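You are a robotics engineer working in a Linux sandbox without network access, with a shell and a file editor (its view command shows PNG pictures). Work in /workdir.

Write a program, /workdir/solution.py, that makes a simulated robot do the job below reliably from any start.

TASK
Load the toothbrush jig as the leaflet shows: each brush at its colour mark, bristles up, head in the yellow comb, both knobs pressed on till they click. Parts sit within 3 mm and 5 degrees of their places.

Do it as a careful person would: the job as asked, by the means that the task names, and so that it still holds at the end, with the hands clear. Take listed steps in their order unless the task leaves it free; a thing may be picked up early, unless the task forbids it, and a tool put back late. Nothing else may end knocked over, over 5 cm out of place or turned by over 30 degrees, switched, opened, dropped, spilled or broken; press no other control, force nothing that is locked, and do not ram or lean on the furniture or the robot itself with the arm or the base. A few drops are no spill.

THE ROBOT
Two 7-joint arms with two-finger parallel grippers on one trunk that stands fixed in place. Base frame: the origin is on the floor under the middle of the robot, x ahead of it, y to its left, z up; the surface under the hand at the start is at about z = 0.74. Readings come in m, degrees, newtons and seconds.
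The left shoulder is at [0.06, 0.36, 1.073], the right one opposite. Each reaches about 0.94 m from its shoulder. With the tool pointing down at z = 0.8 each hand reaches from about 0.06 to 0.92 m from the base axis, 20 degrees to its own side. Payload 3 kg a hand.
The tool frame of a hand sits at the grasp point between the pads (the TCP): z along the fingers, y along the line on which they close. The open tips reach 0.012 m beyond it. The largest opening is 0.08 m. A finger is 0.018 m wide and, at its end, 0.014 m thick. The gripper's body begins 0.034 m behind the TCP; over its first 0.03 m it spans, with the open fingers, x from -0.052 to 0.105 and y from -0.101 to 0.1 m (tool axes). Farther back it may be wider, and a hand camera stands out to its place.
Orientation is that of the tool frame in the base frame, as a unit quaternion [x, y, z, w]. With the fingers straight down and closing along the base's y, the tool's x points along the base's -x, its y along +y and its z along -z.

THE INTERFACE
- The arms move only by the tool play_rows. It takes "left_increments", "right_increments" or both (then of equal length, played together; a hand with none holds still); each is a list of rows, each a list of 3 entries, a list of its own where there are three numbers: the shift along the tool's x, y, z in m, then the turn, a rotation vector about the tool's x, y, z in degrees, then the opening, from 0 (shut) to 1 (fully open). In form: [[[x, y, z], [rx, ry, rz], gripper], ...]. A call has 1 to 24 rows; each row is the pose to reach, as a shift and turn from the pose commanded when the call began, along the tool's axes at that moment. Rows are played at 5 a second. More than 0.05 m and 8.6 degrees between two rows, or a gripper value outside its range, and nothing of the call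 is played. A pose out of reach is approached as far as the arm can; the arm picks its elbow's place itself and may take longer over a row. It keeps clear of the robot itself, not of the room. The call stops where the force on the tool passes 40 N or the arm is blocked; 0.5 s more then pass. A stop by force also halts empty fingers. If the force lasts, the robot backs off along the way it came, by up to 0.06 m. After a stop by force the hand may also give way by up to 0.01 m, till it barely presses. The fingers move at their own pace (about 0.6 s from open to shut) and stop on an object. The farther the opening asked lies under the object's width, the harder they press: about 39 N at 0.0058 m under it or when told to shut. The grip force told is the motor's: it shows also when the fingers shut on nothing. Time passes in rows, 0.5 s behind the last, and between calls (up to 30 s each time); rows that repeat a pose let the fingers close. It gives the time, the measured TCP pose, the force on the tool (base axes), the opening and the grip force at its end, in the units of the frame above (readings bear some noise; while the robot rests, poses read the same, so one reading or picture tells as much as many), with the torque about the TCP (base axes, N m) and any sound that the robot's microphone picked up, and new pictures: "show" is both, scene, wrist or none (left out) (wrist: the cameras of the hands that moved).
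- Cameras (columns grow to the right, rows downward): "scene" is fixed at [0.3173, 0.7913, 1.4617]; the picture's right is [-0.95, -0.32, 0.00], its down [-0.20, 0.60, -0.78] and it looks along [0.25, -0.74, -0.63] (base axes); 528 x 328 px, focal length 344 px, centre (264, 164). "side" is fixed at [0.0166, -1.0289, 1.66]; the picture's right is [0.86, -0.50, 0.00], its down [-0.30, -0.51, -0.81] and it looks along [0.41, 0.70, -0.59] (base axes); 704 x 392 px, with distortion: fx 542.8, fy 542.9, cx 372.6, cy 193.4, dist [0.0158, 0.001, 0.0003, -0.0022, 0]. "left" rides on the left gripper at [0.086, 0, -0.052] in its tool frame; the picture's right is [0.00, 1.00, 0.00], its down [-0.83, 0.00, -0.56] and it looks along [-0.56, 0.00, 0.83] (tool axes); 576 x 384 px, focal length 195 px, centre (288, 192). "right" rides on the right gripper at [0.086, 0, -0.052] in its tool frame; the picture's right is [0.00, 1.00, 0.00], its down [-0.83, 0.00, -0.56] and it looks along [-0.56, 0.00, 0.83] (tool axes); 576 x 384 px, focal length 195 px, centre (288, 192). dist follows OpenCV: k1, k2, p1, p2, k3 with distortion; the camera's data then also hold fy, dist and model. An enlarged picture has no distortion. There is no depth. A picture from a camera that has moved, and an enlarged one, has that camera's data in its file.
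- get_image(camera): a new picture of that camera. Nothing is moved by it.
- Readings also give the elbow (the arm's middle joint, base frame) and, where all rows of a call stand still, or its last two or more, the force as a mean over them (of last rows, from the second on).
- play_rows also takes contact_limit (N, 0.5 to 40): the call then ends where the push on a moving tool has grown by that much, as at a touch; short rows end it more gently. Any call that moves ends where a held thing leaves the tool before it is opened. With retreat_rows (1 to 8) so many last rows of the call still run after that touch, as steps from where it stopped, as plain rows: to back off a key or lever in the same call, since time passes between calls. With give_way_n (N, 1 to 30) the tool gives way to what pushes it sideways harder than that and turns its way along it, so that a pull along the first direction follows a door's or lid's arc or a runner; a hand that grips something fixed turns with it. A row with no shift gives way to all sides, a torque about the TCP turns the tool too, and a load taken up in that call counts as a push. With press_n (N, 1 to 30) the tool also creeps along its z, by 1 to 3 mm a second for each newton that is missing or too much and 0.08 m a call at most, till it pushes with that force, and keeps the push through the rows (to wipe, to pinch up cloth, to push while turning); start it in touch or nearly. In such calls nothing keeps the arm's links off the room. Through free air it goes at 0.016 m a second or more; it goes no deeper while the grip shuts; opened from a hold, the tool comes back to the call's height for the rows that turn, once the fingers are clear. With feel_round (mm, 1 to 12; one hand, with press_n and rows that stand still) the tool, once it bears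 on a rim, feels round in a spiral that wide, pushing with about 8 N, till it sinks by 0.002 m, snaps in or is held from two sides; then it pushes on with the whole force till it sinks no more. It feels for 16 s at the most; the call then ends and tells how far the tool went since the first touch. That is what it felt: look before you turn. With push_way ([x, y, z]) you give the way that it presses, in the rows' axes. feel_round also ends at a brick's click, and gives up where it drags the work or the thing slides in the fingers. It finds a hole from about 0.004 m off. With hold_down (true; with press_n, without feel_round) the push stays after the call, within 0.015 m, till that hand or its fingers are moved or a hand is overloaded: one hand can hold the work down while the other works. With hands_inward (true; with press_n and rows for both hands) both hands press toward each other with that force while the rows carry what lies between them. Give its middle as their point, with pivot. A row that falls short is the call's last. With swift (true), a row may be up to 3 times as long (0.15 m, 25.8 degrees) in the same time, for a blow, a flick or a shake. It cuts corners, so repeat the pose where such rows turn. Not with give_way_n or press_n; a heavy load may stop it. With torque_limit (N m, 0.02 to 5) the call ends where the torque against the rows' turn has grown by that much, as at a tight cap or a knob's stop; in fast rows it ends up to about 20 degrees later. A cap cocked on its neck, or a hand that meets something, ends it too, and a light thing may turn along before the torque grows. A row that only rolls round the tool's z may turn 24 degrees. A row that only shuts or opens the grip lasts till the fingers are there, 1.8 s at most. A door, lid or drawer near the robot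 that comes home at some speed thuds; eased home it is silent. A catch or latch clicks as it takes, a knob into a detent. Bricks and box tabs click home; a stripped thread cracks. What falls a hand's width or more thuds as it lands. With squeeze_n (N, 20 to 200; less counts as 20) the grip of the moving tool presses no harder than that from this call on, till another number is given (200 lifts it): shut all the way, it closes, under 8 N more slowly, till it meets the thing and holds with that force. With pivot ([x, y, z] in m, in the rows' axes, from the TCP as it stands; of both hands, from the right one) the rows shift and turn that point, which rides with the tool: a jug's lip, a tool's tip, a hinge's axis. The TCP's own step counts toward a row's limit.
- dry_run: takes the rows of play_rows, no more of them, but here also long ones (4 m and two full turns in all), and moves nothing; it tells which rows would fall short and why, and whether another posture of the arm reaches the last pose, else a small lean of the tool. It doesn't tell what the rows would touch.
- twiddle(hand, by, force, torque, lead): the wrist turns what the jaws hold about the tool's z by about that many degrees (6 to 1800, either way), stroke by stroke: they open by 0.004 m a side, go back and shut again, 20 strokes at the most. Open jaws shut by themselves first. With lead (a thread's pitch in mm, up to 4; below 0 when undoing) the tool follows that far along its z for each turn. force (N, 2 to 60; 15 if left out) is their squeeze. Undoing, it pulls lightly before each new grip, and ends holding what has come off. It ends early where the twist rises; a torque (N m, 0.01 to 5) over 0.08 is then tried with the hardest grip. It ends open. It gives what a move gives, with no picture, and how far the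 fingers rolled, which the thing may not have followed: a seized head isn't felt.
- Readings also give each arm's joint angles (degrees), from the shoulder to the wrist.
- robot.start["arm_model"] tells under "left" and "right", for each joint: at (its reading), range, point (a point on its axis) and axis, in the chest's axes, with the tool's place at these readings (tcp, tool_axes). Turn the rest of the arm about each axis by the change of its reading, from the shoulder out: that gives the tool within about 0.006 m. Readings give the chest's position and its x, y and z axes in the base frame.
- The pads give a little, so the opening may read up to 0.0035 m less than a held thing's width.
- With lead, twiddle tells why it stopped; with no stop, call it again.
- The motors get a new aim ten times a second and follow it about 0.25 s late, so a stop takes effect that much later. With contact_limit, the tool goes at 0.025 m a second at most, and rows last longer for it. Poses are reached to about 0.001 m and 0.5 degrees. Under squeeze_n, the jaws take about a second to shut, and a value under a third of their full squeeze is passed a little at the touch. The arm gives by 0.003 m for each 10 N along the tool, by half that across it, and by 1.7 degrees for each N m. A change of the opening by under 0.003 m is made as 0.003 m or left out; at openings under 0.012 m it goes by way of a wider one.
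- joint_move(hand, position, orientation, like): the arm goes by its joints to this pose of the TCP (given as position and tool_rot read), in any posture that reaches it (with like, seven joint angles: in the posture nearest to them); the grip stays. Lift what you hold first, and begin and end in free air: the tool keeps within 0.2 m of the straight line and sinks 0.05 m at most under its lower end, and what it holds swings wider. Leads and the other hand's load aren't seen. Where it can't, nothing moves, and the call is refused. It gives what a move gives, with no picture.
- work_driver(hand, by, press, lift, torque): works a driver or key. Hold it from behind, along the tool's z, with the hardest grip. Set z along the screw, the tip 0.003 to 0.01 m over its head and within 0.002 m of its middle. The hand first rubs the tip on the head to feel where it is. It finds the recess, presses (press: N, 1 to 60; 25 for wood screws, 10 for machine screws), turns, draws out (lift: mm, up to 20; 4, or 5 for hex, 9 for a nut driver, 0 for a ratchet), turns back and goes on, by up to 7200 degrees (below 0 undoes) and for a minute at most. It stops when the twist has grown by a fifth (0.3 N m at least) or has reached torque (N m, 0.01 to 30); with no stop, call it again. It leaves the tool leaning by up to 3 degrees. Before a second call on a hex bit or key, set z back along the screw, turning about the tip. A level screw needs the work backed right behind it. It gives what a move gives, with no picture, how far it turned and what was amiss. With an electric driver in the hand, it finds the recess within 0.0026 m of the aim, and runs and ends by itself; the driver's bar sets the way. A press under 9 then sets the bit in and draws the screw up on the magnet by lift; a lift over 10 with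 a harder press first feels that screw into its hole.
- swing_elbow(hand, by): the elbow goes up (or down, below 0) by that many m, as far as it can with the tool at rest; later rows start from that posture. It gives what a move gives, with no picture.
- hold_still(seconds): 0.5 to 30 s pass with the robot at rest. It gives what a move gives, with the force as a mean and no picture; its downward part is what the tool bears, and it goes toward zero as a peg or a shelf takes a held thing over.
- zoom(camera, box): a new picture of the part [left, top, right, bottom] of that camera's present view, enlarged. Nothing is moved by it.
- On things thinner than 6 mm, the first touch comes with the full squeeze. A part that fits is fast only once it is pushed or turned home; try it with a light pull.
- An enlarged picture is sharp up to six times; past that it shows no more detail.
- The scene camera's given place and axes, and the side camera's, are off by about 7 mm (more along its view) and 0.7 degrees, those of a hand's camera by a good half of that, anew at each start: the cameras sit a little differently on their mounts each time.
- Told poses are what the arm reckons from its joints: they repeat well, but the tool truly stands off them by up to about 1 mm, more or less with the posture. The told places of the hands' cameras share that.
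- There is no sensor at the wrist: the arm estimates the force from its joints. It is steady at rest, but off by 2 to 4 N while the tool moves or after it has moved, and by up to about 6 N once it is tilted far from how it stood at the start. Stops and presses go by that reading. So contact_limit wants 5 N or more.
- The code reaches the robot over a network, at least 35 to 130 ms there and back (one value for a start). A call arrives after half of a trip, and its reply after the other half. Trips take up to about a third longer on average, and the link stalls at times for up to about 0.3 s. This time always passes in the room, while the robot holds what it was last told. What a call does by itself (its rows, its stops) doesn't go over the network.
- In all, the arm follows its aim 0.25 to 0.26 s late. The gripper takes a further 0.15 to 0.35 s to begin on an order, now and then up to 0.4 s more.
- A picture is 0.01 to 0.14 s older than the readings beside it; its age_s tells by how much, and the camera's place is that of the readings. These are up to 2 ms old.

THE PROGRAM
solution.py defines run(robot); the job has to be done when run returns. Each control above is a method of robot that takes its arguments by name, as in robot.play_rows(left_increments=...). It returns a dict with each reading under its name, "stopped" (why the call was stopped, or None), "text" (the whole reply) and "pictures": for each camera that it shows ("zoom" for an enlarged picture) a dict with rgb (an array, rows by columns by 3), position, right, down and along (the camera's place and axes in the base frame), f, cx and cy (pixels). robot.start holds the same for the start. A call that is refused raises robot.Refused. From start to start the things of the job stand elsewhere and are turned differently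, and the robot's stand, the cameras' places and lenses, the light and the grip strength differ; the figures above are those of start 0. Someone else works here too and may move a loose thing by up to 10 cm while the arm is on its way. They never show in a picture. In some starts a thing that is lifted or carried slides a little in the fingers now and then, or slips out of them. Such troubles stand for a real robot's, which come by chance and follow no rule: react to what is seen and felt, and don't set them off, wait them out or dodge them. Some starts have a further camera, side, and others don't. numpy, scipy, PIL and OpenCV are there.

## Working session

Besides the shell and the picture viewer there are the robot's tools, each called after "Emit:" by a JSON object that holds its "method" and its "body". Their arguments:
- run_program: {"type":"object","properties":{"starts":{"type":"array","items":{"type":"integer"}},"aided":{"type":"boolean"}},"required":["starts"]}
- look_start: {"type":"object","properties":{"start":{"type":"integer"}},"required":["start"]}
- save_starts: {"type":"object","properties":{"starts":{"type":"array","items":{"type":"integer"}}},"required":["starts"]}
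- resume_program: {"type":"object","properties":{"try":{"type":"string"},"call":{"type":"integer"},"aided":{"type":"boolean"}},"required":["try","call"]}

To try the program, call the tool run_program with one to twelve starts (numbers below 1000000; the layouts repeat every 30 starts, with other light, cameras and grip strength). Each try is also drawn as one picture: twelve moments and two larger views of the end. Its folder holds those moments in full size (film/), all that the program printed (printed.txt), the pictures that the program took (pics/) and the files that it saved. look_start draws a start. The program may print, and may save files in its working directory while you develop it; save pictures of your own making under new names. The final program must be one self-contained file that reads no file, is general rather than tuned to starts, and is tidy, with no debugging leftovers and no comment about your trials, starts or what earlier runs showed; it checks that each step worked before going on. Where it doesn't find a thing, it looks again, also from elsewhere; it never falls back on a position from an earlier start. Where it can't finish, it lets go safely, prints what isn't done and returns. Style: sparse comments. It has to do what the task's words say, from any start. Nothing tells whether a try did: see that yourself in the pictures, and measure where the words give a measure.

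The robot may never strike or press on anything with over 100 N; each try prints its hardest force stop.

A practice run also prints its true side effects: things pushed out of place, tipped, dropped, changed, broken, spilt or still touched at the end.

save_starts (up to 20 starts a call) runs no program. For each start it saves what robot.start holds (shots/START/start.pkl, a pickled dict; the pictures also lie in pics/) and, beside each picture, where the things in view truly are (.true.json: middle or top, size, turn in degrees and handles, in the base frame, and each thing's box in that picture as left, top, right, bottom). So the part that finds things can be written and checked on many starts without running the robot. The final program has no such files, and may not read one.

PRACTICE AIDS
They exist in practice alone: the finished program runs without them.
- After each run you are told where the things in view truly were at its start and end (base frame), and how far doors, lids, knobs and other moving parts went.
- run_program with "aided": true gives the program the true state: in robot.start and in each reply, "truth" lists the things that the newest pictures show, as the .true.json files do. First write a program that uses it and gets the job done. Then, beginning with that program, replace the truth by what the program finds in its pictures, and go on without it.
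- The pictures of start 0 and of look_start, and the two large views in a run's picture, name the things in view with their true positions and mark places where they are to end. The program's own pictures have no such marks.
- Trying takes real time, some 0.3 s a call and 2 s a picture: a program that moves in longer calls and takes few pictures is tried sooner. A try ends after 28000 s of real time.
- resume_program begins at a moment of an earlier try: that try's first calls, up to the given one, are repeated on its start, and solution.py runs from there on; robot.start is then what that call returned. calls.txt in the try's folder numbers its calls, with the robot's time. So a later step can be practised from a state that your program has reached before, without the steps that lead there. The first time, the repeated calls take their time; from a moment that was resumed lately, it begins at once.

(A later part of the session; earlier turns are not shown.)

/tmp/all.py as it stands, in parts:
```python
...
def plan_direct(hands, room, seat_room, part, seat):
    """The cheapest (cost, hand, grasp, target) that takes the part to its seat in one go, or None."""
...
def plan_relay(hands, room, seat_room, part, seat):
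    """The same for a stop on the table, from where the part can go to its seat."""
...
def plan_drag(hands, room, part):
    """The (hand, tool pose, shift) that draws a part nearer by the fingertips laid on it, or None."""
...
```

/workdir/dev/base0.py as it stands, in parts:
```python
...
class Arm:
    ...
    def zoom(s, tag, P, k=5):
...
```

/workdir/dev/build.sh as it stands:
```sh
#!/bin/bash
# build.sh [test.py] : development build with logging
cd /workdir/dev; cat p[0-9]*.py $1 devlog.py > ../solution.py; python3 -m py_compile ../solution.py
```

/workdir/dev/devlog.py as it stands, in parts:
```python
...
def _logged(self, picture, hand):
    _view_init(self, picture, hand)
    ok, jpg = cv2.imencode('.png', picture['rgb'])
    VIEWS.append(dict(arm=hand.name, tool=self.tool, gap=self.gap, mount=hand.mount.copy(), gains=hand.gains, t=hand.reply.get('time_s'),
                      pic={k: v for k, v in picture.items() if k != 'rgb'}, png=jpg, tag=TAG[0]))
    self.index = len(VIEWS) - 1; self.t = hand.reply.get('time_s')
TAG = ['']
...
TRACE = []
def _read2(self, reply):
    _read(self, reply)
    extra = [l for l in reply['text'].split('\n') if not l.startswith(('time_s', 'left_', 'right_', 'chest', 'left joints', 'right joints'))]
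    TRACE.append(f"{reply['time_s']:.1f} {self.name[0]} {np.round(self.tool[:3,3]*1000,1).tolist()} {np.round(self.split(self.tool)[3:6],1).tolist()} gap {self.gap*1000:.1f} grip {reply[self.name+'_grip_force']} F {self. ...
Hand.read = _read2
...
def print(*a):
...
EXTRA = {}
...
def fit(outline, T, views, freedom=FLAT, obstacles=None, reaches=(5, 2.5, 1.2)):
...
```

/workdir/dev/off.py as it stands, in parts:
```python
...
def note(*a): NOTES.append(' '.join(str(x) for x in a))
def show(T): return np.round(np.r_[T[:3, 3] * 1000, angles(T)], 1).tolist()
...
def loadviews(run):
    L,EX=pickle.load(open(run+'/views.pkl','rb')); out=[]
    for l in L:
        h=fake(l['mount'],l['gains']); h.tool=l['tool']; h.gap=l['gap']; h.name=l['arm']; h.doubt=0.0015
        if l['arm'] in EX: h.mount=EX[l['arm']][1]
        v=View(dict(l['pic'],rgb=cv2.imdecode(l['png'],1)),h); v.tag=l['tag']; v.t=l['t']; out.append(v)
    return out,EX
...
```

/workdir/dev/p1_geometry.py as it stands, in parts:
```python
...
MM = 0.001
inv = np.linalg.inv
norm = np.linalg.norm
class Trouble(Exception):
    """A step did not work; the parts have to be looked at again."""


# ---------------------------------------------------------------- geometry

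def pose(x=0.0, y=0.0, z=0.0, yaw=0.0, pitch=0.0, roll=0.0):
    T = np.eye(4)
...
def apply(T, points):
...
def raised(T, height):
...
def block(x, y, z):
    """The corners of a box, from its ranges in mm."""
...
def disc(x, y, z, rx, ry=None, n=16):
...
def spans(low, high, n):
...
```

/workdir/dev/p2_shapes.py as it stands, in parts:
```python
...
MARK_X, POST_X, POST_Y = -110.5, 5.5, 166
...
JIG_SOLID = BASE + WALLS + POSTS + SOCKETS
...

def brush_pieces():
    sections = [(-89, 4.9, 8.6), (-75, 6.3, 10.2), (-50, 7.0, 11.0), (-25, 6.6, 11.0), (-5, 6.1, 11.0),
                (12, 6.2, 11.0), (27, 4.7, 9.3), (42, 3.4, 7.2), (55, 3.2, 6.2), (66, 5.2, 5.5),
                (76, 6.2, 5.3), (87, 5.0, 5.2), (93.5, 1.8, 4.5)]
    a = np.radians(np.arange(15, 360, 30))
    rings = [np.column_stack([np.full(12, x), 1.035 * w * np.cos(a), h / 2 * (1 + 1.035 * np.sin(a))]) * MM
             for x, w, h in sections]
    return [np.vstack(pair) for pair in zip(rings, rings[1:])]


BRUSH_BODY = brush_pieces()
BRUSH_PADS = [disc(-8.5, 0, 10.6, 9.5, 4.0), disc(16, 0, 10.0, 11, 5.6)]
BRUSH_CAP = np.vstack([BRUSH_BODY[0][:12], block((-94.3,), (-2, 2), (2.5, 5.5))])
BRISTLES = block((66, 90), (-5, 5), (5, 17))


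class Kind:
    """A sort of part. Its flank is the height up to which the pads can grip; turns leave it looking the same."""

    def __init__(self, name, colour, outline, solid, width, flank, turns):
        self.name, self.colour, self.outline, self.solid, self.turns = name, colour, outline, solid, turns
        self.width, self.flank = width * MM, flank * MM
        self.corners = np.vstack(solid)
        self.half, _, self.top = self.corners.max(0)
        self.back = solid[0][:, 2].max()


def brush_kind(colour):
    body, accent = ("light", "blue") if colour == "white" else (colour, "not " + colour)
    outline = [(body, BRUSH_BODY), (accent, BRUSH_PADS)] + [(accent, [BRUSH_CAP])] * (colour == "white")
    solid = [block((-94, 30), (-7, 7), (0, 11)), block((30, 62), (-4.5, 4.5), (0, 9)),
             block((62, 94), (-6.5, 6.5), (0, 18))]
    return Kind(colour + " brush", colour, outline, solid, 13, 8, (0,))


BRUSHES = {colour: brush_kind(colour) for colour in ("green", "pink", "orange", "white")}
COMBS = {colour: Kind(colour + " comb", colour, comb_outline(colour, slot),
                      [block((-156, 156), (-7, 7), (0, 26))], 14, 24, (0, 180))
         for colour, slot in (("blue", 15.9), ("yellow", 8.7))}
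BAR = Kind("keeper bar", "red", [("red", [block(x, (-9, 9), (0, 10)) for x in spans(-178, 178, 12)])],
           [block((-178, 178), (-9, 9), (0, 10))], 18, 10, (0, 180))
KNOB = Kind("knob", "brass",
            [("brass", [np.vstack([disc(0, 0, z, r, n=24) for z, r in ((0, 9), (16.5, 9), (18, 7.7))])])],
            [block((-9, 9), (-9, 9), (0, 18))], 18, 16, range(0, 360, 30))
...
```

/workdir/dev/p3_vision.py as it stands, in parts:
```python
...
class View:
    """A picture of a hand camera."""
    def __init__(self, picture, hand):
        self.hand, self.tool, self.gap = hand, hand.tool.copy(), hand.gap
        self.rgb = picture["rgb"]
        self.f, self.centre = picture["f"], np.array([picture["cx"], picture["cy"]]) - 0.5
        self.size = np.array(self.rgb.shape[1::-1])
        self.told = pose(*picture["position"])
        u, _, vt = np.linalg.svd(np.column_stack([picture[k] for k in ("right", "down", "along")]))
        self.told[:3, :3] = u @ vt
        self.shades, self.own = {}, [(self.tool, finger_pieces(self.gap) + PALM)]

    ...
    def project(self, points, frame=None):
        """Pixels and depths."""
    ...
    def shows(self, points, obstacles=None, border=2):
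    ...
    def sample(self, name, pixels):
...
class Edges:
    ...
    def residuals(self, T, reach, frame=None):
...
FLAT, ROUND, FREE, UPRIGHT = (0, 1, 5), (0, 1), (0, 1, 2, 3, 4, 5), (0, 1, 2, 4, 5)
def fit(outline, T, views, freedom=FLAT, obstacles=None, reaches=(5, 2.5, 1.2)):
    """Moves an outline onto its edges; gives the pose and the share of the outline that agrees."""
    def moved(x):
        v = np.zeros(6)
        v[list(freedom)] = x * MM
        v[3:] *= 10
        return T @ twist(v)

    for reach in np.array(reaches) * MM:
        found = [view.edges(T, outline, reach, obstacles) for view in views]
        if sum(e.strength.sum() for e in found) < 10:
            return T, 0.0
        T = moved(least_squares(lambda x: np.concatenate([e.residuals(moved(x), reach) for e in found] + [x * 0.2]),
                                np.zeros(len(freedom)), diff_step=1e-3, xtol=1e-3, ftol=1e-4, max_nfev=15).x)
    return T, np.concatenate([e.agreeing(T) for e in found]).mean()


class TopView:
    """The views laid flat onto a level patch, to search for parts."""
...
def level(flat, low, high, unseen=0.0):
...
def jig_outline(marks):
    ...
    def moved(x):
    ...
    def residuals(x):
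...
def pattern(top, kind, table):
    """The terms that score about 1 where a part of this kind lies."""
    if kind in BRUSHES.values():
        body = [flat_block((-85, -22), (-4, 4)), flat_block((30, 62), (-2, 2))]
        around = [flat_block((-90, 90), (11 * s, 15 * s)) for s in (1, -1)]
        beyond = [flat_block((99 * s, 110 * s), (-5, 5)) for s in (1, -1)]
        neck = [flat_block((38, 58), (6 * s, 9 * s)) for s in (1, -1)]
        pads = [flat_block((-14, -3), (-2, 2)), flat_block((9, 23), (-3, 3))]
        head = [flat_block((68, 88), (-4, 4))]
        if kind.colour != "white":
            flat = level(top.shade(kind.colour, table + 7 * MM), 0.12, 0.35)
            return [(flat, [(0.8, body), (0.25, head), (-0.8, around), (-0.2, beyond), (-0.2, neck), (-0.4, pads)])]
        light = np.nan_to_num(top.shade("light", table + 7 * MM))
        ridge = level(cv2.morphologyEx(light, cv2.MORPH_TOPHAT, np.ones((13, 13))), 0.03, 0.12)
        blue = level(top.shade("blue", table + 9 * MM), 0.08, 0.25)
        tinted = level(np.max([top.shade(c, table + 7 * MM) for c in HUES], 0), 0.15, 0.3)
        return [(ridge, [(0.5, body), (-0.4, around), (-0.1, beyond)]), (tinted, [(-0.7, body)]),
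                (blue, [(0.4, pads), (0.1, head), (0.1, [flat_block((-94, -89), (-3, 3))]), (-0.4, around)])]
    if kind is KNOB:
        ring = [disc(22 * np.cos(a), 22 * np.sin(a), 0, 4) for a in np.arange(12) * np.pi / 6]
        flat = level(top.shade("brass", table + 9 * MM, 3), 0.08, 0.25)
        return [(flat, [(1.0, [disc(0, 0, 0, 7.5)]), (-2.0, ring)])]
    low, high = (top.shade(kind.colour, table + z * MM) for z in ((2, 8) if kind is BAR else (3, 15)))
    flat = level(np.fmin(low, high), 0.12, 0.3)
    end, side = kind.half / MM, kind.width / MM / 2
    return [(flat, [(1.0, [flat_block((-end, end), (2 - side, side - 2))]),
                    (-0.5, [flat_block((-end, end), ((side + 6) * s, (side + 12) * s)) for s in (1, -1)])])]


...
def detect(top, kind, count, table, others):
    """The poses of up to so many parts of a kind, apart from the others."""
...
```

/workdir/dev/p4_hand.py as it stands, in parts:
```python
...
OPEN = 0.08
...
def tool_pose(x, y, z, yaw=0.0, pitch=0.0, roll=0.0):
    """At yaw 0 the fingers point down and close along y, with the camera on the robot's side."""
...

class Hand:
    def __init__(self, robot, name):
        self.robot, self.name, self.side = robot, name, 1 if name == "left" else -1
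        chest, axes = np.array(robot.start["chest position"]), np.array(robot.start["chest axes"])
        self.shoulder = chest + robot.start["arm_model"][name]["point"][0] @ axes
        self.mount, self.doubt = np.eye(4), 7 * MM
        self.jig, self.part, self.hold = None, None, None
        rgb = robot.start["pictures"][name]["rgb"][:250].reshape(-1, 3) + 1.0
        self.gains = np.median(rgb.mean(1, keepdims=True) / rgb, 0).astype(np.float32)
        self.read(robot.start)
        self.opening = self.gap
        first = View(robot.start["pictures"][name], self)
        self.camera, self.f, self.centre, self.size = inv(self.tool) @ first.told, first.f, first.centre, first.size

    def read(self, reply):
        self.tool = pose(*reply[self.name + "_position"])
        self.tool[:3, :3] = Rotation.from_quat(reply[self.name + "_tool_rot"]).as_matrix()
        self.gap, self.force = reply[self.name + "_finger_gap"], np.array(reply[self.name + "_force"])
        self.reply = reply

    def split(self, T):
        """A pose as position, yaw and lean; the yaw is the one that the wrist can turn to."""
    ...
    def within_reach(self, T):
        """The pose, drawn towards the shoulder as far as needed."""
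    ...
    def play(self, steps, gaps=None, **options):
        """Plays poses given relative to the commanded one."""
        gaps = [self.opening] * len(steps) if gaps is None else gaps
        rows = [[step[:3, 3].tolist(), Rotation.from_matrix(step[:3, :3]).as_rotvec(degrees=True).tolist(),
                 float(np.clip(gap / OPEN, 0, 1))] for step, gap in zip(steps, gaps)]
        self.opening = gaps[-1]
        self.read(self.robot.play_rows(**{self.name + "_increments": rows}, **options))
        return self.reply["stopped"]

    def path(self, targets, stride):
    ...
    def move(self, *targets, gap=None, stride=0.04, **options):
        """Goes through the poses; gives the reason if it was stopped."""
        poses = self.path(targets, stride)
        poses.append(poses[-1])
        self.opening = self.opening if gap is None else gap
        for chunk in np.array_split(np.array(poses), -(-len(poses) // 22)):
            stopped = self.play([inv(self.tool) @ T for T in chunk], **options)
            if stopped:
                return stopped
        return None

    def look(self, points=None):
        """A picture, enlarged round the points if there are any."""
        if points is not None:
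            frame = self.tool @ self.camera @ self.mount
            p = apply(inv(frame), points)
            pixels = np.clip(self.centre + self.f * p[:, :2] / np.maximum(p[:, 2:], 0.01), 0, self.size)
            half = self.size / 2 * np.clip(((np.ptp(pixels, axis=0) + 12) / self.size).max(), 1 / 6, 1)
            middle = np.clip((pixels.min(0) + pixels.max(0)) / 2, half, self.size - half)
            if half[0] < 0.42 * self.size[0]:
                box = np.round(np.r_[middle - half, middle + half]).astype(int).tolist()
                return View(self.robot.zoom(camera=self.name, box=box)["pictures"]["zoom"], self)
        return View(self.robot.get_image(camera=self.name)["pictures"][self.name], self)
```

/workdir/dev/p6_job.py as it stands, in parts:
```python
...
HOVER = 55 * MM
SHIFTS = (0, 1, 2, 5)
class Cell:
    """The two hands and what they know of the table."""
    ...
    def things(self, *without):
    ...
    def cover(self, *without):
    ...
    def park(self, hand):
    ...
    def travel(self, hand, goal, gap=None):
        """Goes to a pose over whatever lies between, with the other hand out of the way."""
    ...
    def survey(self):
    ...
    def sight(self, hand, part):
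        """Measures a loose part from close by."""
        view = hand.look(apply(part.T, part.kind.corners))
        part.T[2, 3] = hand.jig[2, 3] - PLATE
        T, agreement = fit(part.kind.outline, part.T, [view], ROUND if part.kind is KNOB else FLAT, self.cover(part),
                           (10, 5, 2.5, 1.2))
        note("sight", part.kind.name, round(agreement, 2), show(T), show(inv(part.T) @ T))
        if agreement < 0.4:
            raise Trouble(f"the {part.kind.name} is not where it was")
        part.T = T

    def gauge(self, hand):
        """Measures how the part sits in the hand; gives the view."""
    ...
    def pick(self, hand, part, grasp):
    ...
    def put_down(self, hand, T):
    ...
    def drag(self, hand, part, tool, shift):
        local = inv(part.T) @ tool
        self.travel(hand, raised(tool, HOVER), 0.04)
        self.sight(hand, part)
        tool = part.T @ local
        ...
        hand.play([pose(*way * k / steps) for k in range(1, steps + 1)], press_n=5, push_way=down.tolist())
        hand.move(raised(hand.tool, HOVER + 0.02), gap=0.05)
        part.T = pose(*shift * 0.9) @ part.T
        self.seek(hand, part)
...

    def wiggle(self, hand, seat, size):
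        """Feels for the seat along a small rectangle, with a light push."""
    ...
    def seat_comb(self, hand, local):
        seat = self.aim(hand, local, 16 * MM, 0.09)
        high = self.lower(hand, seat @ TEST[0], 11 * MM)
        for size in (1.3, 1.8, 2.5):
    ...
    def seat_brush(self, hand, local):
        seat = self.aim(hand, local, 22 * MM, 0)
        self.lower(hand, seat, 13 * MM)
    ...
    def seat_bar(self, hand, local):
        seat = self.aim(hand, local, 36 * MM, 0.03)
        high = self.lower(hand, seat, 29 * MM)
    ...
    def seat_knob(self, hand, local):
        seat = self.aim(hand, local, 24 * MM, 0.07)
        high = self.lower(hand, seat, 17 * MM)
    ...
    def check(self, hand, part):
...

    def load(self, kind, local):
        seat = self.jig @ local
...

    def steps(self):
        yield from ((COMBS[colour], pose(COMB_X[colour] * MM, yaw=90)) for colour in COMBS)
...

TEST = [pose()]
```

```bash
cd /workdir/dev; python3 - <<'E'
s=open('p2_shapes.py').read()
a=s.index('def brush_pieces'); b=s.index('class Kind')
s=s[:a]+'''def brush_pieces():
    sections = [(-94.3, 3.8, 2, 8), (-88.5, 5.2, 1.2, 8.8), (-82, 6, 0, 10.1), (-70, 6.8, -0.6, 11.4),
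                (-50, 7.2, -0.7, 11.8), (-25, 6.9, -1, 12), (-5, 5.9, -1, 11.7), (12, 6.5, -0.4, 11.7),
                (27, 4.7, 0.3, 9.9), (42, 3.4, 1.5, 7.5), (55, 3.1, 1.2, 7), (64, 4.7, 0.6, 7), (76, 6.7, 0.7, 6.3),
                (87, 5.7, 0.7, 6.3), (92, 3.7, 1.2, 5.7), (94.3, 1.1, 2, 4)]
    a = np.radians(np.arange(15, 360, 30))
    rings = [np.column_stack([np.full(12, x), 1.035 * w * np.cos(a), (high + low + 1.035 * (high - low) * np.sin(a)) / 2])
             for x, w, low, high in sections]
    return [np.vstack(pair) * MM for pair in zip(rings, rings[1:])]


BRUSH_CAP, *BRUSH_BODY = brush_pieces()
BRUSH_PADS = [disc(-8.9, 0, 10.4, 9.6, 4), disc(15.4, 0, 10.1, 11.1, 5.8)]
BRISTLES = np.vstack([disc(78.1, 0, z, 13.3, 5.4, 12) for z in (5, 17.3)])


'''+s[b:]
a=s.index('    body, accent ='); b=s.index('    solid = [block((-94, 30)')
s=s[:a]+'''    outline = [(colour, BRUSH_BODY + [BRISTLES]), ("not " + colour, BRUSH_PADS)]
    if colour == "white":
        outline = [("light", BRUSH_BODY[:10]), ("blue", BRUSH_PADS + [BRUSH_CAP, BRISTLES])]
'''+s[b:]
s=s.replace('''[("red", [block(x, (-9, 9), (0, 10)) for x in spans(-178, 178, 12)])],''','''[("red", [block(x, (-9, 9), (0, 10)) for x in spans(-178, 178, 12)]),
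                                 ("not lit red", [disc(x, 0, 10, 3.6) for x in (POST_Y, -POST_Y)])],''')
open('p2_shapes.py','w').write(s)

s=open('p3_vision.py').read()
a=s.index('        self.told = pose(*picture'); b=s.index('        self.shades, self.own')
s=s[:a]+"        self.told = self.tool @ hand.camera\n"+s[b:]
s=s.replace("flat = level(np.fmin(low, high), 0.12, 0.3)","flat = level(np.fmin(low, high), 0.12, 0.3, 0.5)")
s=s.replace("np.concatenate([e.residuals(moved(x), reach) for e in found] + [x * 0.2])","np.concatenate([e.residuals(moved(x), reach) for e in found] + [x * 0.4])")
s+='''def ends_agree(view, kind, T, obstacles=None):
    """Whether a comb or the bar ends where it should; its sides alone do not tell."""
    verdicts = []
    for s in (1, -1):
        inside, outside = (apply(T, block((s * (kind.half / MM + d),), (-3, 0, 3), (z,)))
                           for d, z in ((-4, kind.top / MM), (8, kind.top / MM)))
        if view.shows(np.vstack([inside, outside]), obstacles).all():
            seen = [np.median(view.sample(kind.colour, view.project(points)[0][None])) for points in (inside, outside)]
            verdicts.append(seen[0] > 0.12)
    return all(verdicts)


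'''
s=s[:s.index('def ends_agree')]
open('p3_vision.py','w').write(s)

s=open('p4_hand.py').read()
a=s.index('        first = View('); b=s.index('    def read(self')
s=s[:a]+'''        first = robot.start["pictures"][name]
        self.camera = inv(self.tool) @ camera_pose(first)
        self.f, self.centre, self.size = first["f"], np.array([first["cx"], first["cy"]]), np.array(first["rgb"].shape[1::-1])
        self.order = self.tool

'''+s[b:]
s=s.replace('''class Hand:''','''def camera_pose(picture):
    u, _, vt = np.linalg.svd(np.column_stack([picture[k] for k in ("right", "down", "along")]))
    T = pose(*picture["position"])
    T[:3, :3] = u @ vt
    return T


class Hand:''')
s=s.replace('''        return self.reply["stopped"]
''','''        self.order = self.tool if self.reply["stopped"] or "press_n" in options else self.order @ steps[-1]
        return self.reply["stopped"]
''')
s=s.replace('''            stopped = self.play([inv(self.tool) @ T for T in chunk], **options)
            if stopped:
                return stopped
''','''            base = self.order if (self.side > 0) == (len(TRACE) // 100 % 2 == 0) else self.tool
            stopped = self.play([inv(base) @ T for T in chunk], **options)
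            if stopped:
                return stopped
        note("err", "order" if (self.side > 0) == (len(TRACE) // 100 % 2 == 0) else "tool", *np.round((self.tool - poses[-1])[:3, 3] * 1000, 2), *np.round((self.split(self.tool) - self.split(poses[-1]))[3:6], 2), *np.round((self.tool - self.order)[:3, 3] * 1000, 2))
''')
a=s.index('                return View(self.robot.zoom')
s=s[:a]+'''                return self.view(self.robot.zoom(camera=self.name, box=box), "zoom")
        return self.view(self.robot.get_image(camera=self.name), self.name)

    def view(self, reply, key):
        # A picture's axes are told more finely than the tool's.
        picture = reply["pictures"][key]
        self.read(reply)
        self.tool[:3, :3] = camera_pose(picture)[:3, :3] @ self.camera[:3, :3].T
        return View(picture, self)


'''
open('p4_hand.py','w').write(s)

s=open('off.py').read()
s=s.replace("h.name=l['arm'];","h.name=l['arm']; h.camera=l.get('camera',inv(l['tool'])@camera_pose(l['pic']));")
open('off.py','w').write(s)
s=open('devlog.py').read()
s=s.replace("mount=hand.mount.copy(),","mount=hand.mount.copy(), camera=hand.camera,")
s=s.replace("    TRACE.append(f\"{reply['time_s']:.1f}","    if not reply.get('pictures') or not TRACE: TRACE.append(f\"{reply['time_s']:.1f}")
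open('devlog.py','w').write(s)

s=open('p6_job.py').read()
a=s.index('        hand.move(raised(hand.tool, HOVER + 0.02), gap=0.05)'); b=s.index('    def wiggle')
s=s[:a]+'''        hand.move(raised(hand.tool, HOVER), gap=0.05)
        part.T = pose(*shift * 0.9) @ part.T
        self.seek(part)

    def look_over(self, x, y):
        hand = self.hands[int(y < self.jig[1, 3] / 2)]
        views = []
        for ahead in sorted((-0.13, 0.05), key=lambda d: abs(x + d - hand.tool[0, 3])):
            self.travel(hand, hand.within_reach(tool_pose(np.clip(x + ahead, 0.3, 0.8 + ahead), y, self.table + 0.22)), OPEN)
            views.append(hand.look())
        return views

    def seek(self, part):
        """Looks for a part round the place where it was expected."""
        views = self.look_over(*part.T[:2, 3])
        top = TopView(views, part.T[:2, 3], (part.kind.half + 0.16,) * 2, self.cover(part))
        found = detect(top, part.kind, 1, self.table, [(self.jig, JIG_SOLID)] + self.things(part))
        if not found:
            raise Lost(f"the {part.kind.name} was not found")
        part.T = found[0]

    def aim(self, hand, local, height, offset=None):
        """Measures the jig and the held part from this posture; gives the part's seat."""
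        views = []
        if offset is not None:
            self.travel(hand, pose(*offset) @ raised(hand.jig @ local @ hand.hold, height))
            views.append(self.gauge(hand))
        self.travel(hand, raised(hand.jig @ local @ hand.hold, height))
        views.append(self.gauge(hand))
        combs = [part for part in self.parts if part.kind in COMBS.values() and hand.part.kind in BRUSHES.values()]
        outline = jig_outline(self.marks) + [(shade, [apply(comb.seat, piece) for piece in pieces])
                                             for comb in combs for shade, pieces in comb.kind.outline[:1]]
        jig, agreement = fit(outline, hand.jig, views, FLAT if offset is None else SHIFTS, self.cover(hand.part, *combs),
                             (2.5, 1.2))
        note("aim", round(agreement, 2), show(inv(hand.jig) @ jig))
        return jig @ local

'''+s[b:]
s=s.replace("seat = self.aim(hand, local, 16 * MM, 0.09)","""back = (hand.jig @ local @ hand.hold)[:3, 0]
        seat = self.aim(hand, local, 16 * MM, back * 0.09 + hand.jig[:3, :3] @ (-0.8 * local[0, 3], 0, 0.052))""")
s=s.replace("seat @ TEST[0]","seat").replace("TEST = [pose()]\n","")
s=s.replace("self.aim(hand, local, 22 * MM, 0)","self.aim(hand, local, 22 * MM)")
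s=s.replace("self.aim(hand, local, 36 * MM, 0.03)","self.aim(hand, local, 36 * MM, (hand.jig @ local @ hand.hold)[:3, 0] * 0.02 + (0, 0, 0.025))")
s=s.replace("self.aim(hand, local, 24 * MM, 0.07)","self.aim(hand, local, 24 * MM, (0, 0, 0.04))")
a=s.index('    def load(self'); b=s.index('    def steps')
s=s[:a]+'''    def advance(self, part, seat):
        """Seats the part, or brings it to where it can be taken."""
        kind = part.kind
        brushes = [other for other in self.parts if other.seated and other.kind in BRUSHES.values()]
        room, seat_room = self.room(part), self.room(part, *brushes)
        plan = plan_direct(self.hands, room, seat_room, part, seat)
        if plan:
            _, hand, grasp, target = plan
            note("direct", kind.name, hand.name, grasp.along, grasp.pitch, grasp.roll, grasp.gap)
            self.pick(hand, part, grasp)
            part.seat = inv(self.jig) @ target
            (self.seat_knob if kind is KNOB else self.seat_bar if kind is BAR else
             self.seat_comb if kind in COMBS.values() else self.seat_brush)(hand, part.seat)
            self.check(hand, part)
            part.seated = True
            return
        plan = plan_relay(self.hands, room, seat_room, part, seat)
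        if plan:
            _, hand, grasp, stop = plan
            note("relay", kind.name, hand.name, grasp.along, grasp.pitch, grasp.roll, grasp.gap, show(stop))
            self.pick(hand, part, grasp)
            self.put_down(hand, stop)
            return
        plan = plan_drag(self.hands, room, part)
        if not plan:
            raise Lost(f"the {kind.name} cannot be reached")
        hand, tool, shift = plan
        note("drag", kind.name, hand.name, show(tool), shift)
        self.drag(hand, part, tool, shift)

    def load(self, kind, local):
        seat = self.jig @ local
        TAG[0] = kind.name
        for _ in range(8):
            loose = [part for part in self.parts if part.kind is kind and not part.seated]
            if not loose:
                raise Lost(f"no {kind.name} was found")
            part = min(loose, key=lambda part: (-part.T[1, 3] if kind is not KNOB else norm((part.T - seat)[:3, 3])))
            try:
                self.advance(part, seat)
            except Trouble as trouble:
                print(trouble)
                for hand in self.hands:
                    if hand.part:
                        hand.part.T, hand.part = hand.tool @ inv(hand.hold), None
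                        hand.look()
                    if hand.tool[2, 3] < self.table + 0.06:
                        hand.play([pose()], [hand.gap + 0.01])
                        hand.move(raised(hand.tool, HOVER))
                self.seek(part)
            if part.seated:
                return
        raise Lost(f"the {kind.name} could not be seated")

'''+s[b:]
s=s.replace("agreement < 0.4:\n            raise Trouble(f\"the {part.kind.name} is not","agreement < 0.55:\n            raise Trouble(f\"the {part.kind.name} is not")
open('p6_job.py','w').write(s)
s=open('p1_geometry.py').read()
s=s.replace('''again."""
''','''again."""


class Lost(Exception):
    """The job cannot go on."""
''',1)
open('p1_geometry.py','w').write(s)
E
cat > t_a.py <<'E'
def run(robot):
    c = Cell(robot); c.survey(); EXTRA.update({h.name: (h.jig, h.mount) for h in c.hands})
    try:
        for kind, local in c.steps():
            c.load(kind, local)
    except Lost as t:
        print('LOST', t)
        return
    for h in c.hands: c.park(h)
E
cat > sm.sh <<'E'
#!/bin/bash
# sm.sh run [filter] : notes, one line per action
grep '^#' /workdir/runs/$1/trace.txt | grep -v '^#  err' | sed -n '/^#  \(direct\|relay\|drag\)/,$p' | sed 's/, /,/g; s/-0\.0\b/0/g; s/^#  //' | awk '{ if ($1=="direct"||$1=="relay"||$1=="drag") printf "\n"; printf "%s | ", $0 }' | sed -E 's/ brush//g; s/sight [a-z]* *[a-z]* ([0-9.]*) \[[^]]*\]/S \1/g; s/(gauge|check) [a-z]+( comb| bar)? /\1 /g; s/(\.[0-9])[0-9]([],])/\1\2/g; s/(\.[0-9][0-9])[0-9]+/\1/g; s/,0(\.0)?\]/]/g' | grep -E "${2:-.}"; echo
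E
chmod +x sm.sh; ./build.sh t_a.py
```

```text
(no output)
```

Emit:
{"method": "run_program", "body": {"starts": [1,2]}}

```text
start 1: the program crashed; ended at 5 s after 3 calls; force stops 0; side effects: none; picture: runs/013_start1/film.png
truly, at the start (base frame, m): handle comb middle [0.409, 0.085, 0.753], turned 104.0 degrees; neck comb middle [0.807, 0.157, 0.753], turned -94.0 degrees; sample toothbrush middle [0.531, 0.609, 0.749], turned -105.0 degrees; sample toothbrush middle [0.407, -0.179, 0.749], turned 67.0 degrees; sample toothbrush middle [0.656, 0.453, 0.749], turned 94.0 degrees; sample toothbrush middle [0.532, -0.146, 0.749], turned 60.0 degrees; sample toothbrush middle [0.839, 0.434, 0.749], turned -108.0 degrees; sample toothbrush middle [0.776, -0.177, 0.749], turned 88.0 degrees; sample toothbrush middle [0.498, 0.393, 0.749], turned 104.0 degrees; sample toothbrush middle [0.83, -0.181, 0.749], turned 95.0 degrees; sample toothbrush middle [0.684, -0.199, 0.749], turned 103.0 degrees; sample toothbrush middle [0.738, 0.539, 0.749], turned -81.0 degrees; keeper bar middle [0.879, -0.061, 0.745], turned -90.0 degrees; push knob middle [0.605, 0.345, 0.749], turned -117.0 degrees; push knob middle [0.499, 0.055, 0.749], turned 142.0 degrees
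truly, at the end (base frame, m): handle comb middle [0.409, 0.085, 0.753], turned 104.0 degrees; neck comb middle [0.807, 0.157, 0.753], turned -94.0 degrees; sample toothbrush middle [0.531, 0.609, 0.749], turned -105.0 degrees; sample toothbrush middle [0.407, -0.179, 0.749], turned 67.0 degrees; sample toothbrush middle [0.656, 0.453, 0.749], turned 94.0 degrees; sample toothbrush middle [0.532, -0.146, 0.749], turned 60.0 degrees; sample toothbrush middle [0.839, 0.434, 0.749], turned -108.0 degrees; sample toothbrush middle [0.776, -0.177, 0.749], turned 88.0 degrees; sample toothbrush middle [0.498, 0.393, 0.749], turned 104.0 degrees; sample toothbrush middle [0.83, -0.181, 0.749], turned 95.0 degrees; sample toothbrush middle [0.684, -0.199, 0.749], turned 103.0 degrees; sample toothbrush middle [0.738, 0.539, 0.749], turned -81.0 degrees; keeper bar middle [0.879, -0.061, 0.745], turned -90.0 degrees; push knob middle [0.605, 0.345, 0.749], turned -117.0 degrees; push knob middle [0.499, 0.055, 0.749], turned 142.0 degrees
real 4 cpu 0
Traceback (most recent call last):
  File "solution.py", line 1204, in run
    _run(robot)
    ~~~~^^^^^^^
  File "solution.py", line 1163, in run
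    c = Cell(robot); c.survey(); EXTRA.update({h.name: (h.jig, h.mount) for h in c.hands})
                     ~~~~~~~~^^
  File "solution.py", line 932, in survey
    views = [self.find_jig()]
             ~~~~~~~~~~~~~^^
  File "solution.py", line 900, in find_jig
    view = hand.look()
  File "solution.py", line 676, in look
    return self.view(self.robot.get_image(camera=self.name), self.name)
           ~~~~~~~~~^^^^^^^^^^^^^^^^^^^^^^^^^^^^^^^^^^^^^^^^^^^^^^^^^^^
  File "solution.py", line 681, in view
    self.read(reply)
    ~~~~~~~~~^^^^^^^
  File "solution.py", line 1188, in _read2
    _read(self, reply)
    ~~~~~^^^^^^^^^^^^^
  File "solution.py", line 596, in read
    self.tool = pose(*reply[self.name + "_position"])
                      ~~~~~^^^^^^^^^^^^^^^^^^^^^^^^^
KeyError: 'left_position'

start 2: the program crashed; ended at 5 s after 3 calls; force stops 0; side effects: none; picture: runs/013_start2/film.png
truly, at the start (base frame, m): handle comb middle [0.439, -0.021, 0.753], turned 76.0 degrees; neck comb middle [0.817, -0.002, 0.753], turned 96.0 degrees; sample toothbrush middle [0.43, 0.319, 0.749], turned -65.0 degrees; sample toothbrush middle [0.47, -0.334, 0.749], turned 85.0 degrees; sample toothbrush middle [0.659, 0.385, 0.749], turned 94.0 degrees; sample toothbrush middle [0.579, -0.234, 0.749], turned 83.0 degrees; sample toothbrush middle [0.825, 0.378, 0.749], turned 78.0 degrees; sample toothbrush middle [0.769, -0.289, 0.749], turned -116.0 degrees; sample toothbrush middle [0.557, 0.419, 0.749], turned 65.0 degrees; sample toothbrush middle [0.915, -0.27, 0.749], turned -114.0 degrees; sample toothbrush middle [0.674, -0.252, 0.749], turned -77.0 degrees; sample toothbrush middle [0.749, 0.42, 0.749], turned -103.0 degrees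; keeper bar middle [0.869, 0.026, 0.745], turned -90.0 degrees; push knob middle [0.49, 0.165, 0.749], turned -42.0 degrees; push knob middle [0.532, -0.154, 0.749], turned 138.0 degrees
truly, at the end (base frame, m): handle comb middle [0.439, -0.021, 0.753], turned 76.0 degrees; neck comb middle [0.817, -0.002, 0.753], turned 96.0 degrees; sample toothbrush middle [0.43, 0.319, 0.749], turned -65.0 degrees; sample toothbrush middle [0.47, -0.334, 0.749], turned 85.0 degrees; sample toothbrush middle [0.659, 0.385, 0.749], turned 94.0 degrees; sample toothbrush middle [0.579, -0.234, 0.749], turned 83.0 degrees; sample toothbrush middle [0.825, 0.378, 0.749], turned 78.0 degrees; sample toothbrush middle [0.769, -0.289, 0.749], turned -116.0 degrees; sample toothbrush middle [0.557, 0.419, 0.749], turned 65.0 degrees; sample toothbrush middle [0.915, -0.27, 0.749], turned -114.0 degrees; sample toothbrush middle [0.674, -0.252, 0.749], turned -77.0 degrees; sample toothbrush middle [0.749, 0.42, 0.749], turned -103.0 degrees; keeper bar middle [0.869, 0.026, 0.745], turned -90.0 degrees; push knob middle [0.49, 0.165, 0.749], turned -42.0 degrees; push knob middle [0.532, -0.154, 0.749], turned 138.0 degrees
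real 3 cpu 0
Traceback (most recent call last):
  File "solution.py", line 1204, in run
    _run(robot)
    ~~~~^^^^^^^
  File "solution.py", line 1163, in run
    c = Cell(robot); c.survey(); EXTRA.update({h.name: (h.jig, h.mount) for h in c.hands})
                     ~~~~~~~~^^
  File "solution.py", line 932, in survey
    views = [self.find_jig()]
             ~~~~~~~~~~~~~^^
  File "solution.py", line 900, in find_jig
    view = hand.look()
  File "solution.py", line 676, in look
    return self.view(self.robot.get_image(camera=self.name), self.name)
           ~~~~~~~~~^^^^^^^^^^^^^^^^^^^^^^^^^^^^^^^^^^^^^^^^^^^^^^^^^^^
  File "solution.py", line 681, in view
    self.read(reply)
    ~~~~~~~~~^^^^^^^
  File "solution.py", line 1188, in _read2
    _read(self, reply)
    ~~~~~^^^^^^^^^^^^^
  File "solution.py", line 596, in read
    self.tool = pose(*reply[self.name + "_position"])
                      ~~~~~^^^^^^^^^^^^^^^^^^^^^^^^^
KeyError: 'left_position'
```

```bash
cd /workdir/dev; python3 - <<'E'
s=open('p4_hand.py').read()
s=s.replace('''self.view(self.robot.zoom(camera=self.name, box=box), "zoom")''','''self.view(self.robot.zoom(camera=self.name, box=box)["pictures"]["zoom"])''')
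s=s.replace('''self.view(self.robot.get_image(camera=self.name), self.name)''','''self.view(self.robot.get_image(camera=self.name)["pictures"][self.name])''')
s=s.replace('''    def view(self, reply, key):''','''    def view(self, picture):''').replace('''        picture = reply["pictures"][key]
        self.read(reply)
''','''        self.tool = self.tool.copy()
''')
open('p4_hand.py','w').write(s)
E
./build.sh t_a.py; python3 -m pyflakes ../solution.py 2>&1 | head
```

```text
python3.13: No module named pyflakes
```

Emit:
{"method": "run_program", "body": {"starts": [2]}}

```text
start 2: the program crashed; ended at 292 s after 178 calls; force stops 0; side effects: none; picture: runs/014_start2/film.png
truly, at the start (base frame, m): handle comb middle [0.439, -0.021, 0.753], turned 76.0 degrees; neck comb middle [0.817, -0.002, 0.753], turned 96.0 degrees; sample toothbrush middle [0.43, 0.319, 0.749], turned -65.0 degrees; sample toothbrush middle [0.47, -0.334, 0.749], turned 85.0 degrees; sample toothbrush middle [0.659, 0.385, 0.749], turned 94.0 degrees; sample toothbrush middle [0.579, -0.234, 0.749], turned 83.0 degrees; sample toothbrush middle [0.825, 0.378, 0.749], turned 78.0 degrees; sample toothbrush middle [0.769, -0.289, 0.749], turned -116.0 degrees; sample toothbrush middle [0.557, 0.419, 0.749], turned 65.0 degrees; sample toothbrush middle [0.915, -0.27, 0.749], turned -114.0 degrees; sample toothbrush middle [0.674, -0.252, 0.749], turned -77.0 degrees; sample toothbrush middle [0.749, 0.42, 0.749], turned -103.0 degrees; keeper bar middle [0.869, 0.026, 0.745], turned -90.0 degrees; push knob middle [0.49, 0.165, 0.749], turned -42.0 degrees; push knob middle [0.532, -0.154, 0.749], turned 138.0 degrees
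truly, at the end (base frame, m): handle comb middle [0.635, 0.051, 0.763], turned 90.0 degrees; neck comb middle [0.732, 0.051, 0.763], turned 90.0 degrees; sample toothbrush middle [0.683, 0.182, 0.775], turned 0.0 degrees; sample toothbrush middle [0.678, 0.153, 0.779], turned -1.0 degrees; sample toothbrush middle [0.684, 0.124, 0.775], turned 0.0 degrees; sample toothbrush middle [0.676, 0.015, 0.783], turned 7.0 degrees; sample toothbrush middle [0.684, 0.065, 0.775], turned 0.0 degrees; sample toothbrush middle [0.769, -0.289, 0.749], turned -116.0 degrees; sample toothbrush middle [0.684, 0.094, 0.775], turned 0.0 degrees; sample toothbrush middle [0.915, -0.27, 0.749], turned -114.0 degrees; sample toothbrush middle [0.674, -0.252, 0.749], turned -77.0 degrees; sample toothbrush middle [0.749, 0.42, 0.749], turned -103.0 degrees; keeper bar middle [0.869, 0.026, 0.745], turned -90.0 degrees; push knob middle [0.49, 0.165, 0.749], turned -42.0 degrees; push knob middle [0.532, -0.154, 0.749], turned 138.0 degrees; toothbrush jig leaflet middle [1.022, 0.062, 0.873], turned -91.0 degrees
real 248 cpu 28
Traceback (most recent call last):
  File "solution.py", line 1203, in run
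    _run(robot)
    ~~~~^^^^^^^
  File "solution.py", line 1165, in run
    c.load(kind, local)
    ~~~~~~^^^^^^^^^^^^^
  File "solution.py", line 1139, in load
    self.advance(part, seat)
    ~~~~~~~~~~~~^^^^^^^^^^^^
  File "solution.py", line 1109, in advance
    self.pick(hand, part, grasp)
    ~~~~~~~~~^^^^^^^^^^^^^^^^^^^
  File "solution.py", line 968, in pick
    hand.move(raised(goal, part.kind.top + 4 * MM), gap=grasp.gap)
    ~~~~~~~~~^^^^^^^^^^^^^^^^^^^^^^^^^^^^^^^^^^^^^^^^^^^^^^^^^^^^^
  File "solution.py", line 659, in move
    stopped = self.play([inv(base) @ T for T in chunk], **options)
  File "solution.py", line 640, in play
    self.read(self.robot.play_rows(**{self.name + "_increments": rows}, **options))
              ~~~~~~~~~~~~~~~~~~~~^^^^^^^^^^^^^^^^^^^^^^^^^^^^^^^^^^^^^^^^^^^^^^^^
Refused: row 1 steps farther than a row can; nothing moved
```

```bash
cd /workdir; dev/sm.sh 014_start2; cat > dev/errs.py <<'E'
import sys,numpy as np
for mode in ('order','tool'):
    R=np.array([[float(x) for x in l.split()[3:]] for r in sys.argv[1:] for l in open(f'/workdir/runs/{r}/trace.txt') if l.startswith('#  err '+mode)])
    print(mode,len(R),'rms',np.sqrt((R**2).mean(0)).round(2),'med',np.median(abs(R),0).round(2))
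E
python3 dev/errs.py 014_start2; grep -v '^#  err' runs/014_start2/trace.txt | tail -22 | sed -E 's/ q \[[^]]*\]//; s/, /,/g; s/the force on the tool changed.*/TOUCH/' | cut -c1-200
```

```text
direct blue comb right 0 0 0 0.02 | S 0.91 [-0.0,-0.4,0.0,-0.2,0] | gauge 0.89 [0.0,-0.1,-0.9,-0.0,0.0] | gauge 0.9 [-0.0,-0.0,0.0,-0.1,-0.0] | aim 0.85 [0.1,0.1,-0.2,0.0,0] | off [0.6,-0.5,3.9,-0.2,-0.3,-0.4] | off [0.4,-0.8,1.1,-0.0,-0.0,-0.4] | check 0.87 [0.1,-0.4,0.4,0.1,0.0] | 
relay yellow comb right -100 -16 -5 0.02 [420.0,10.0,740.1,120.0,0] | S 0.92 [-0.0,-0.0,0.0,-0.1,0] | gauge 0.89 [0.7,0.4,0.9,0.1,-0.3] | off [1.1,0.1,1.5,-0.1,-0.5,-0.2] | 
direct yellow comb left 0 0 0 0.02 | S 0.86 [1.2,0.1,0.0,-0.1,0] | gauge 0.87 [-0.4,-0.1,-0.2,-0.0,0.2] | gauge 0.89 [0.1,-0.1,0.1,0,-0.0] | aim 0.85 [0.1,-0.1,0.8,0.0,0] | off [-0.4,-0.2,3.1,0.2,-0.2,-0.1] | off [-0.5,-1.0,-1.1,0.2,-0.2,-0.0] | check 0.87 [1.0,-1.0,0.7,-0.0,-0.5] | 
direct green left -15 0 0 0.02 | S 0.92 [1.5,0.7,0.0,0.0,0] | gauge 0.78 [2.1,0.3,-0.5,0.5,-0.7] | aim 0.9 [0.8,0.3,0.0,0.3,0] | off [2.1,-0.7,1.2,0.0,-0.3,-0.2] | check 0.92 [2.3,-0.5,-1.6,-0.6,-0.4] | 
direct green right -8 -8 0 0.02 | S 0.92 [2.0,-0.3,0.0,-0.3,0] | gauge 0.83 [1.3,0.0,0.1,-0.1,0.0] | aim 0.93 [0.4,0.1,0.0,0.0,0] | off [-2.6,0.0,4.2,-0.1,0.6,-0.1] | check 0.92 [-3.1,0.3,2.0,0.0,2.3] | 
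direct pink left -8 0 0 0.02 | S 0.9 [-1.2,-0.7,0.0,-1.0,0] | gauge 0.89 [0.0,-0.1,1.3,-0.3,-0.2] | aim 0.78 [0.6,0.0,0.0,0.2,0] | off [0.7,0,0.5,0.0,0.0,-0.0] | check 0.91 [0.6,0.0,0.4,0.0,0.5] | 
direct white left -8 0 0 0.02 | S 0.88 [-0.7,0.1,0.0,0.3,0] | gauge 0.8 [0.1,-0.1,0.5,0.0,-0.6] | aim 0.76 [0.8,0.2,0.0,0.2,0] | off [0.1,0.1,0.4,-0.1,-0.0,-0.0] | check 0.82 [-0.4,0.0,-0.5,-0.0,0.5] | 
direct white left -8 0 0 0.02 | S 0.88 [-1.3,0.1,0.0,0.3,0] | gauge 0.8 [-0.0,-0.2,0.6,-0.3,-0.4] | aim 0.74 [0.6,0.1,0.0,0.2,0] | off [0.4,-0.1,0.1,-0.1,-0.1,-0.2] | check 0.82 [0.2,0.0,-0.2,-0.2,0.4] | 
direct white right -8 0 0 0.02 | S 0.96 [1.6,0.1,0.0,-1.7,0] | gauge 0.81 [0.2,0.0,1.5,0.0,-1.6] | aim 0.85 [0.6,-0.3,0.0,0.0,0] | off [-6.9,-18.5,29.0,5.0,-1.8,-0.0] | check 0.19 [-5.0,-0.8,2.4,-0.9,-5.0] | 
direct white right -8 0 0 0.02 | S 0.89 [-0.7,-1.2,0.0,-0.4,0] | 

order 46 rms [0.73 0.42 0.48 0.17 0.1  0.15 9.05 5.62 9.04] med [0.27 0.29 0.3  0.11 0.02 0.11 0.3  0.29 0.3 ]
tool 51 rms [ 1.8   4.77  5.1   1.33  0.17  0.41  7.27 14.56 14.25] med [0.34 0.36 0.3  0.12 0.11 0.11 0.41 0.43 0.73]
#  direct white brush right -8 0 0 0.025
266.5 l [533.6,273.4,950.6] [-93.4,0.0,0.2] gap 45.4 grip 0.0 F [-0.4,-0.8,-2.6] M [0.02,0.02,-0.1] v46 
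269.9 l [379.2,500.1,1002.5] [0.2,-0.0,0.1] gap 45.4 grip 0.1 F [0.7,-1.6,-2.6] M [0.09,0.21,-0.1] v46 
273.5 r [579.2,-241.9,808.1] [84.8,-0.1,0.2] gap 45.4 grip 0.0 F [0.3,0.6,-1.4] M [-0.01,0.01,0.11] v46 
#  sight white brush 0.96 [579.81,-232.92,740.46,83.07,-0.0,0.0] [1.67,0.12,0.0,-1.7,-0.0,0.0]
275.2 r [578.5,-241.1,776.5] [83.3,0.1,-0.2] gap 25.4 grip 0.2 F [1.0,0.2,0.8] M [0.08,-0.09,0.08] v47 
276.9 r [578.9,-240.8,753.1] [83.2,0.0,0.2] gap 25.4 grip 0.0 F [0.2,0.6,0.7] M [-0.05,-0.08,0.19] v47 
278.1 r [578.9,-240.8,753.1] [82.7,0.0,0.2] gap 11.3 grip 22.3 F [-0.1,0.8,0.2] M [0.0,-0.04,0.26] v47 
279.6 r [578.6,-240.5,792.6] [82.7,0.0,0.2] gap 11.3 grip 21.7 F [0.0,-0.1,-2.1] M [0.08,-0.18,0.26] v47 
282.8 r [668.3,16.0,809.1] [5.8,-0.3,-0.2] gap 11.3 grip 21.6 F [0.2,0.1,-1.1] M [0.07,-0.2,0.11] v47 right hand out of reach,approached as far as the arm can: row 13 (row 13: joint 1 at its end (1 is
#  gauge white brush 0.81 [0.21,0.04,1.5,0.02,-1.65,0.0]
#  aim 0.85 [0.68,-0.38,0.0,0.08,-0.0,0.0]
283.9 r [669.6,15.4,809.4] [5.4,-0.1,-0.1] gap 11.3 grip 22.0 F [0.5,0.3,-1.1] M [-0.02,-0.01,0.21] v48 right hand out of reach,approached as far as the arm can: row 1 (row 1: joint 1 at its end (1 is
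284.7 r [669.1,15.9,807.2] [4.9,-0.1,-0.1] gap 11.3 grip 21.8 F [1.9,-0.9,-0.8] M [0.1,-0.1,0.08] v48 right hand out of reach,approached as far as the arm can: row 1 (row 1: joint 1,2 at its end (1 is
#  off [-6.92,-18.56,29.06,5.0,-1.82,-0.01]
286.1 r [669.1,15.9,807.3] [4.9,-0.1,-0.1] gap 15.3 grip 0.1 F [1.9,-0.9,-0.5] M [0.11,-0.1,0.08] v48 
287.5 r [669.1,15.9,832.2] [4.9,-0.1,-0.1] gap 15.3 grip 0.1 F [2.1,0.6,-1.6] M [0.1,0.05,0.06] v48 
288.5 r [669.1,15.6,862.4] [4.9,-0.1,-0.1] gap 45.4 grip 0.1 F [1.1,0.4,-1.3] M [0.06,-0.04,0.12] v48 
#  check white brush 0.19 [-5.02,-0.8,2.49,-0.98,-5.04,0.04]
#  direct white brush right -8 0 0 0.025
291.7 r [774.0,-283.1,807.6] [65.1,0.2,0.4] gap 45.4 grip 0.1 F [0.5,0.7,-0.1] M [-0.07,-0.08,0.05] v49 
#  sight white brush 0.89 [769.28,-289.48,740.46,-115.52,-0.0,0.0] [-0.77,-1.21,0.0,-0.45,-0.0,0.0]
```

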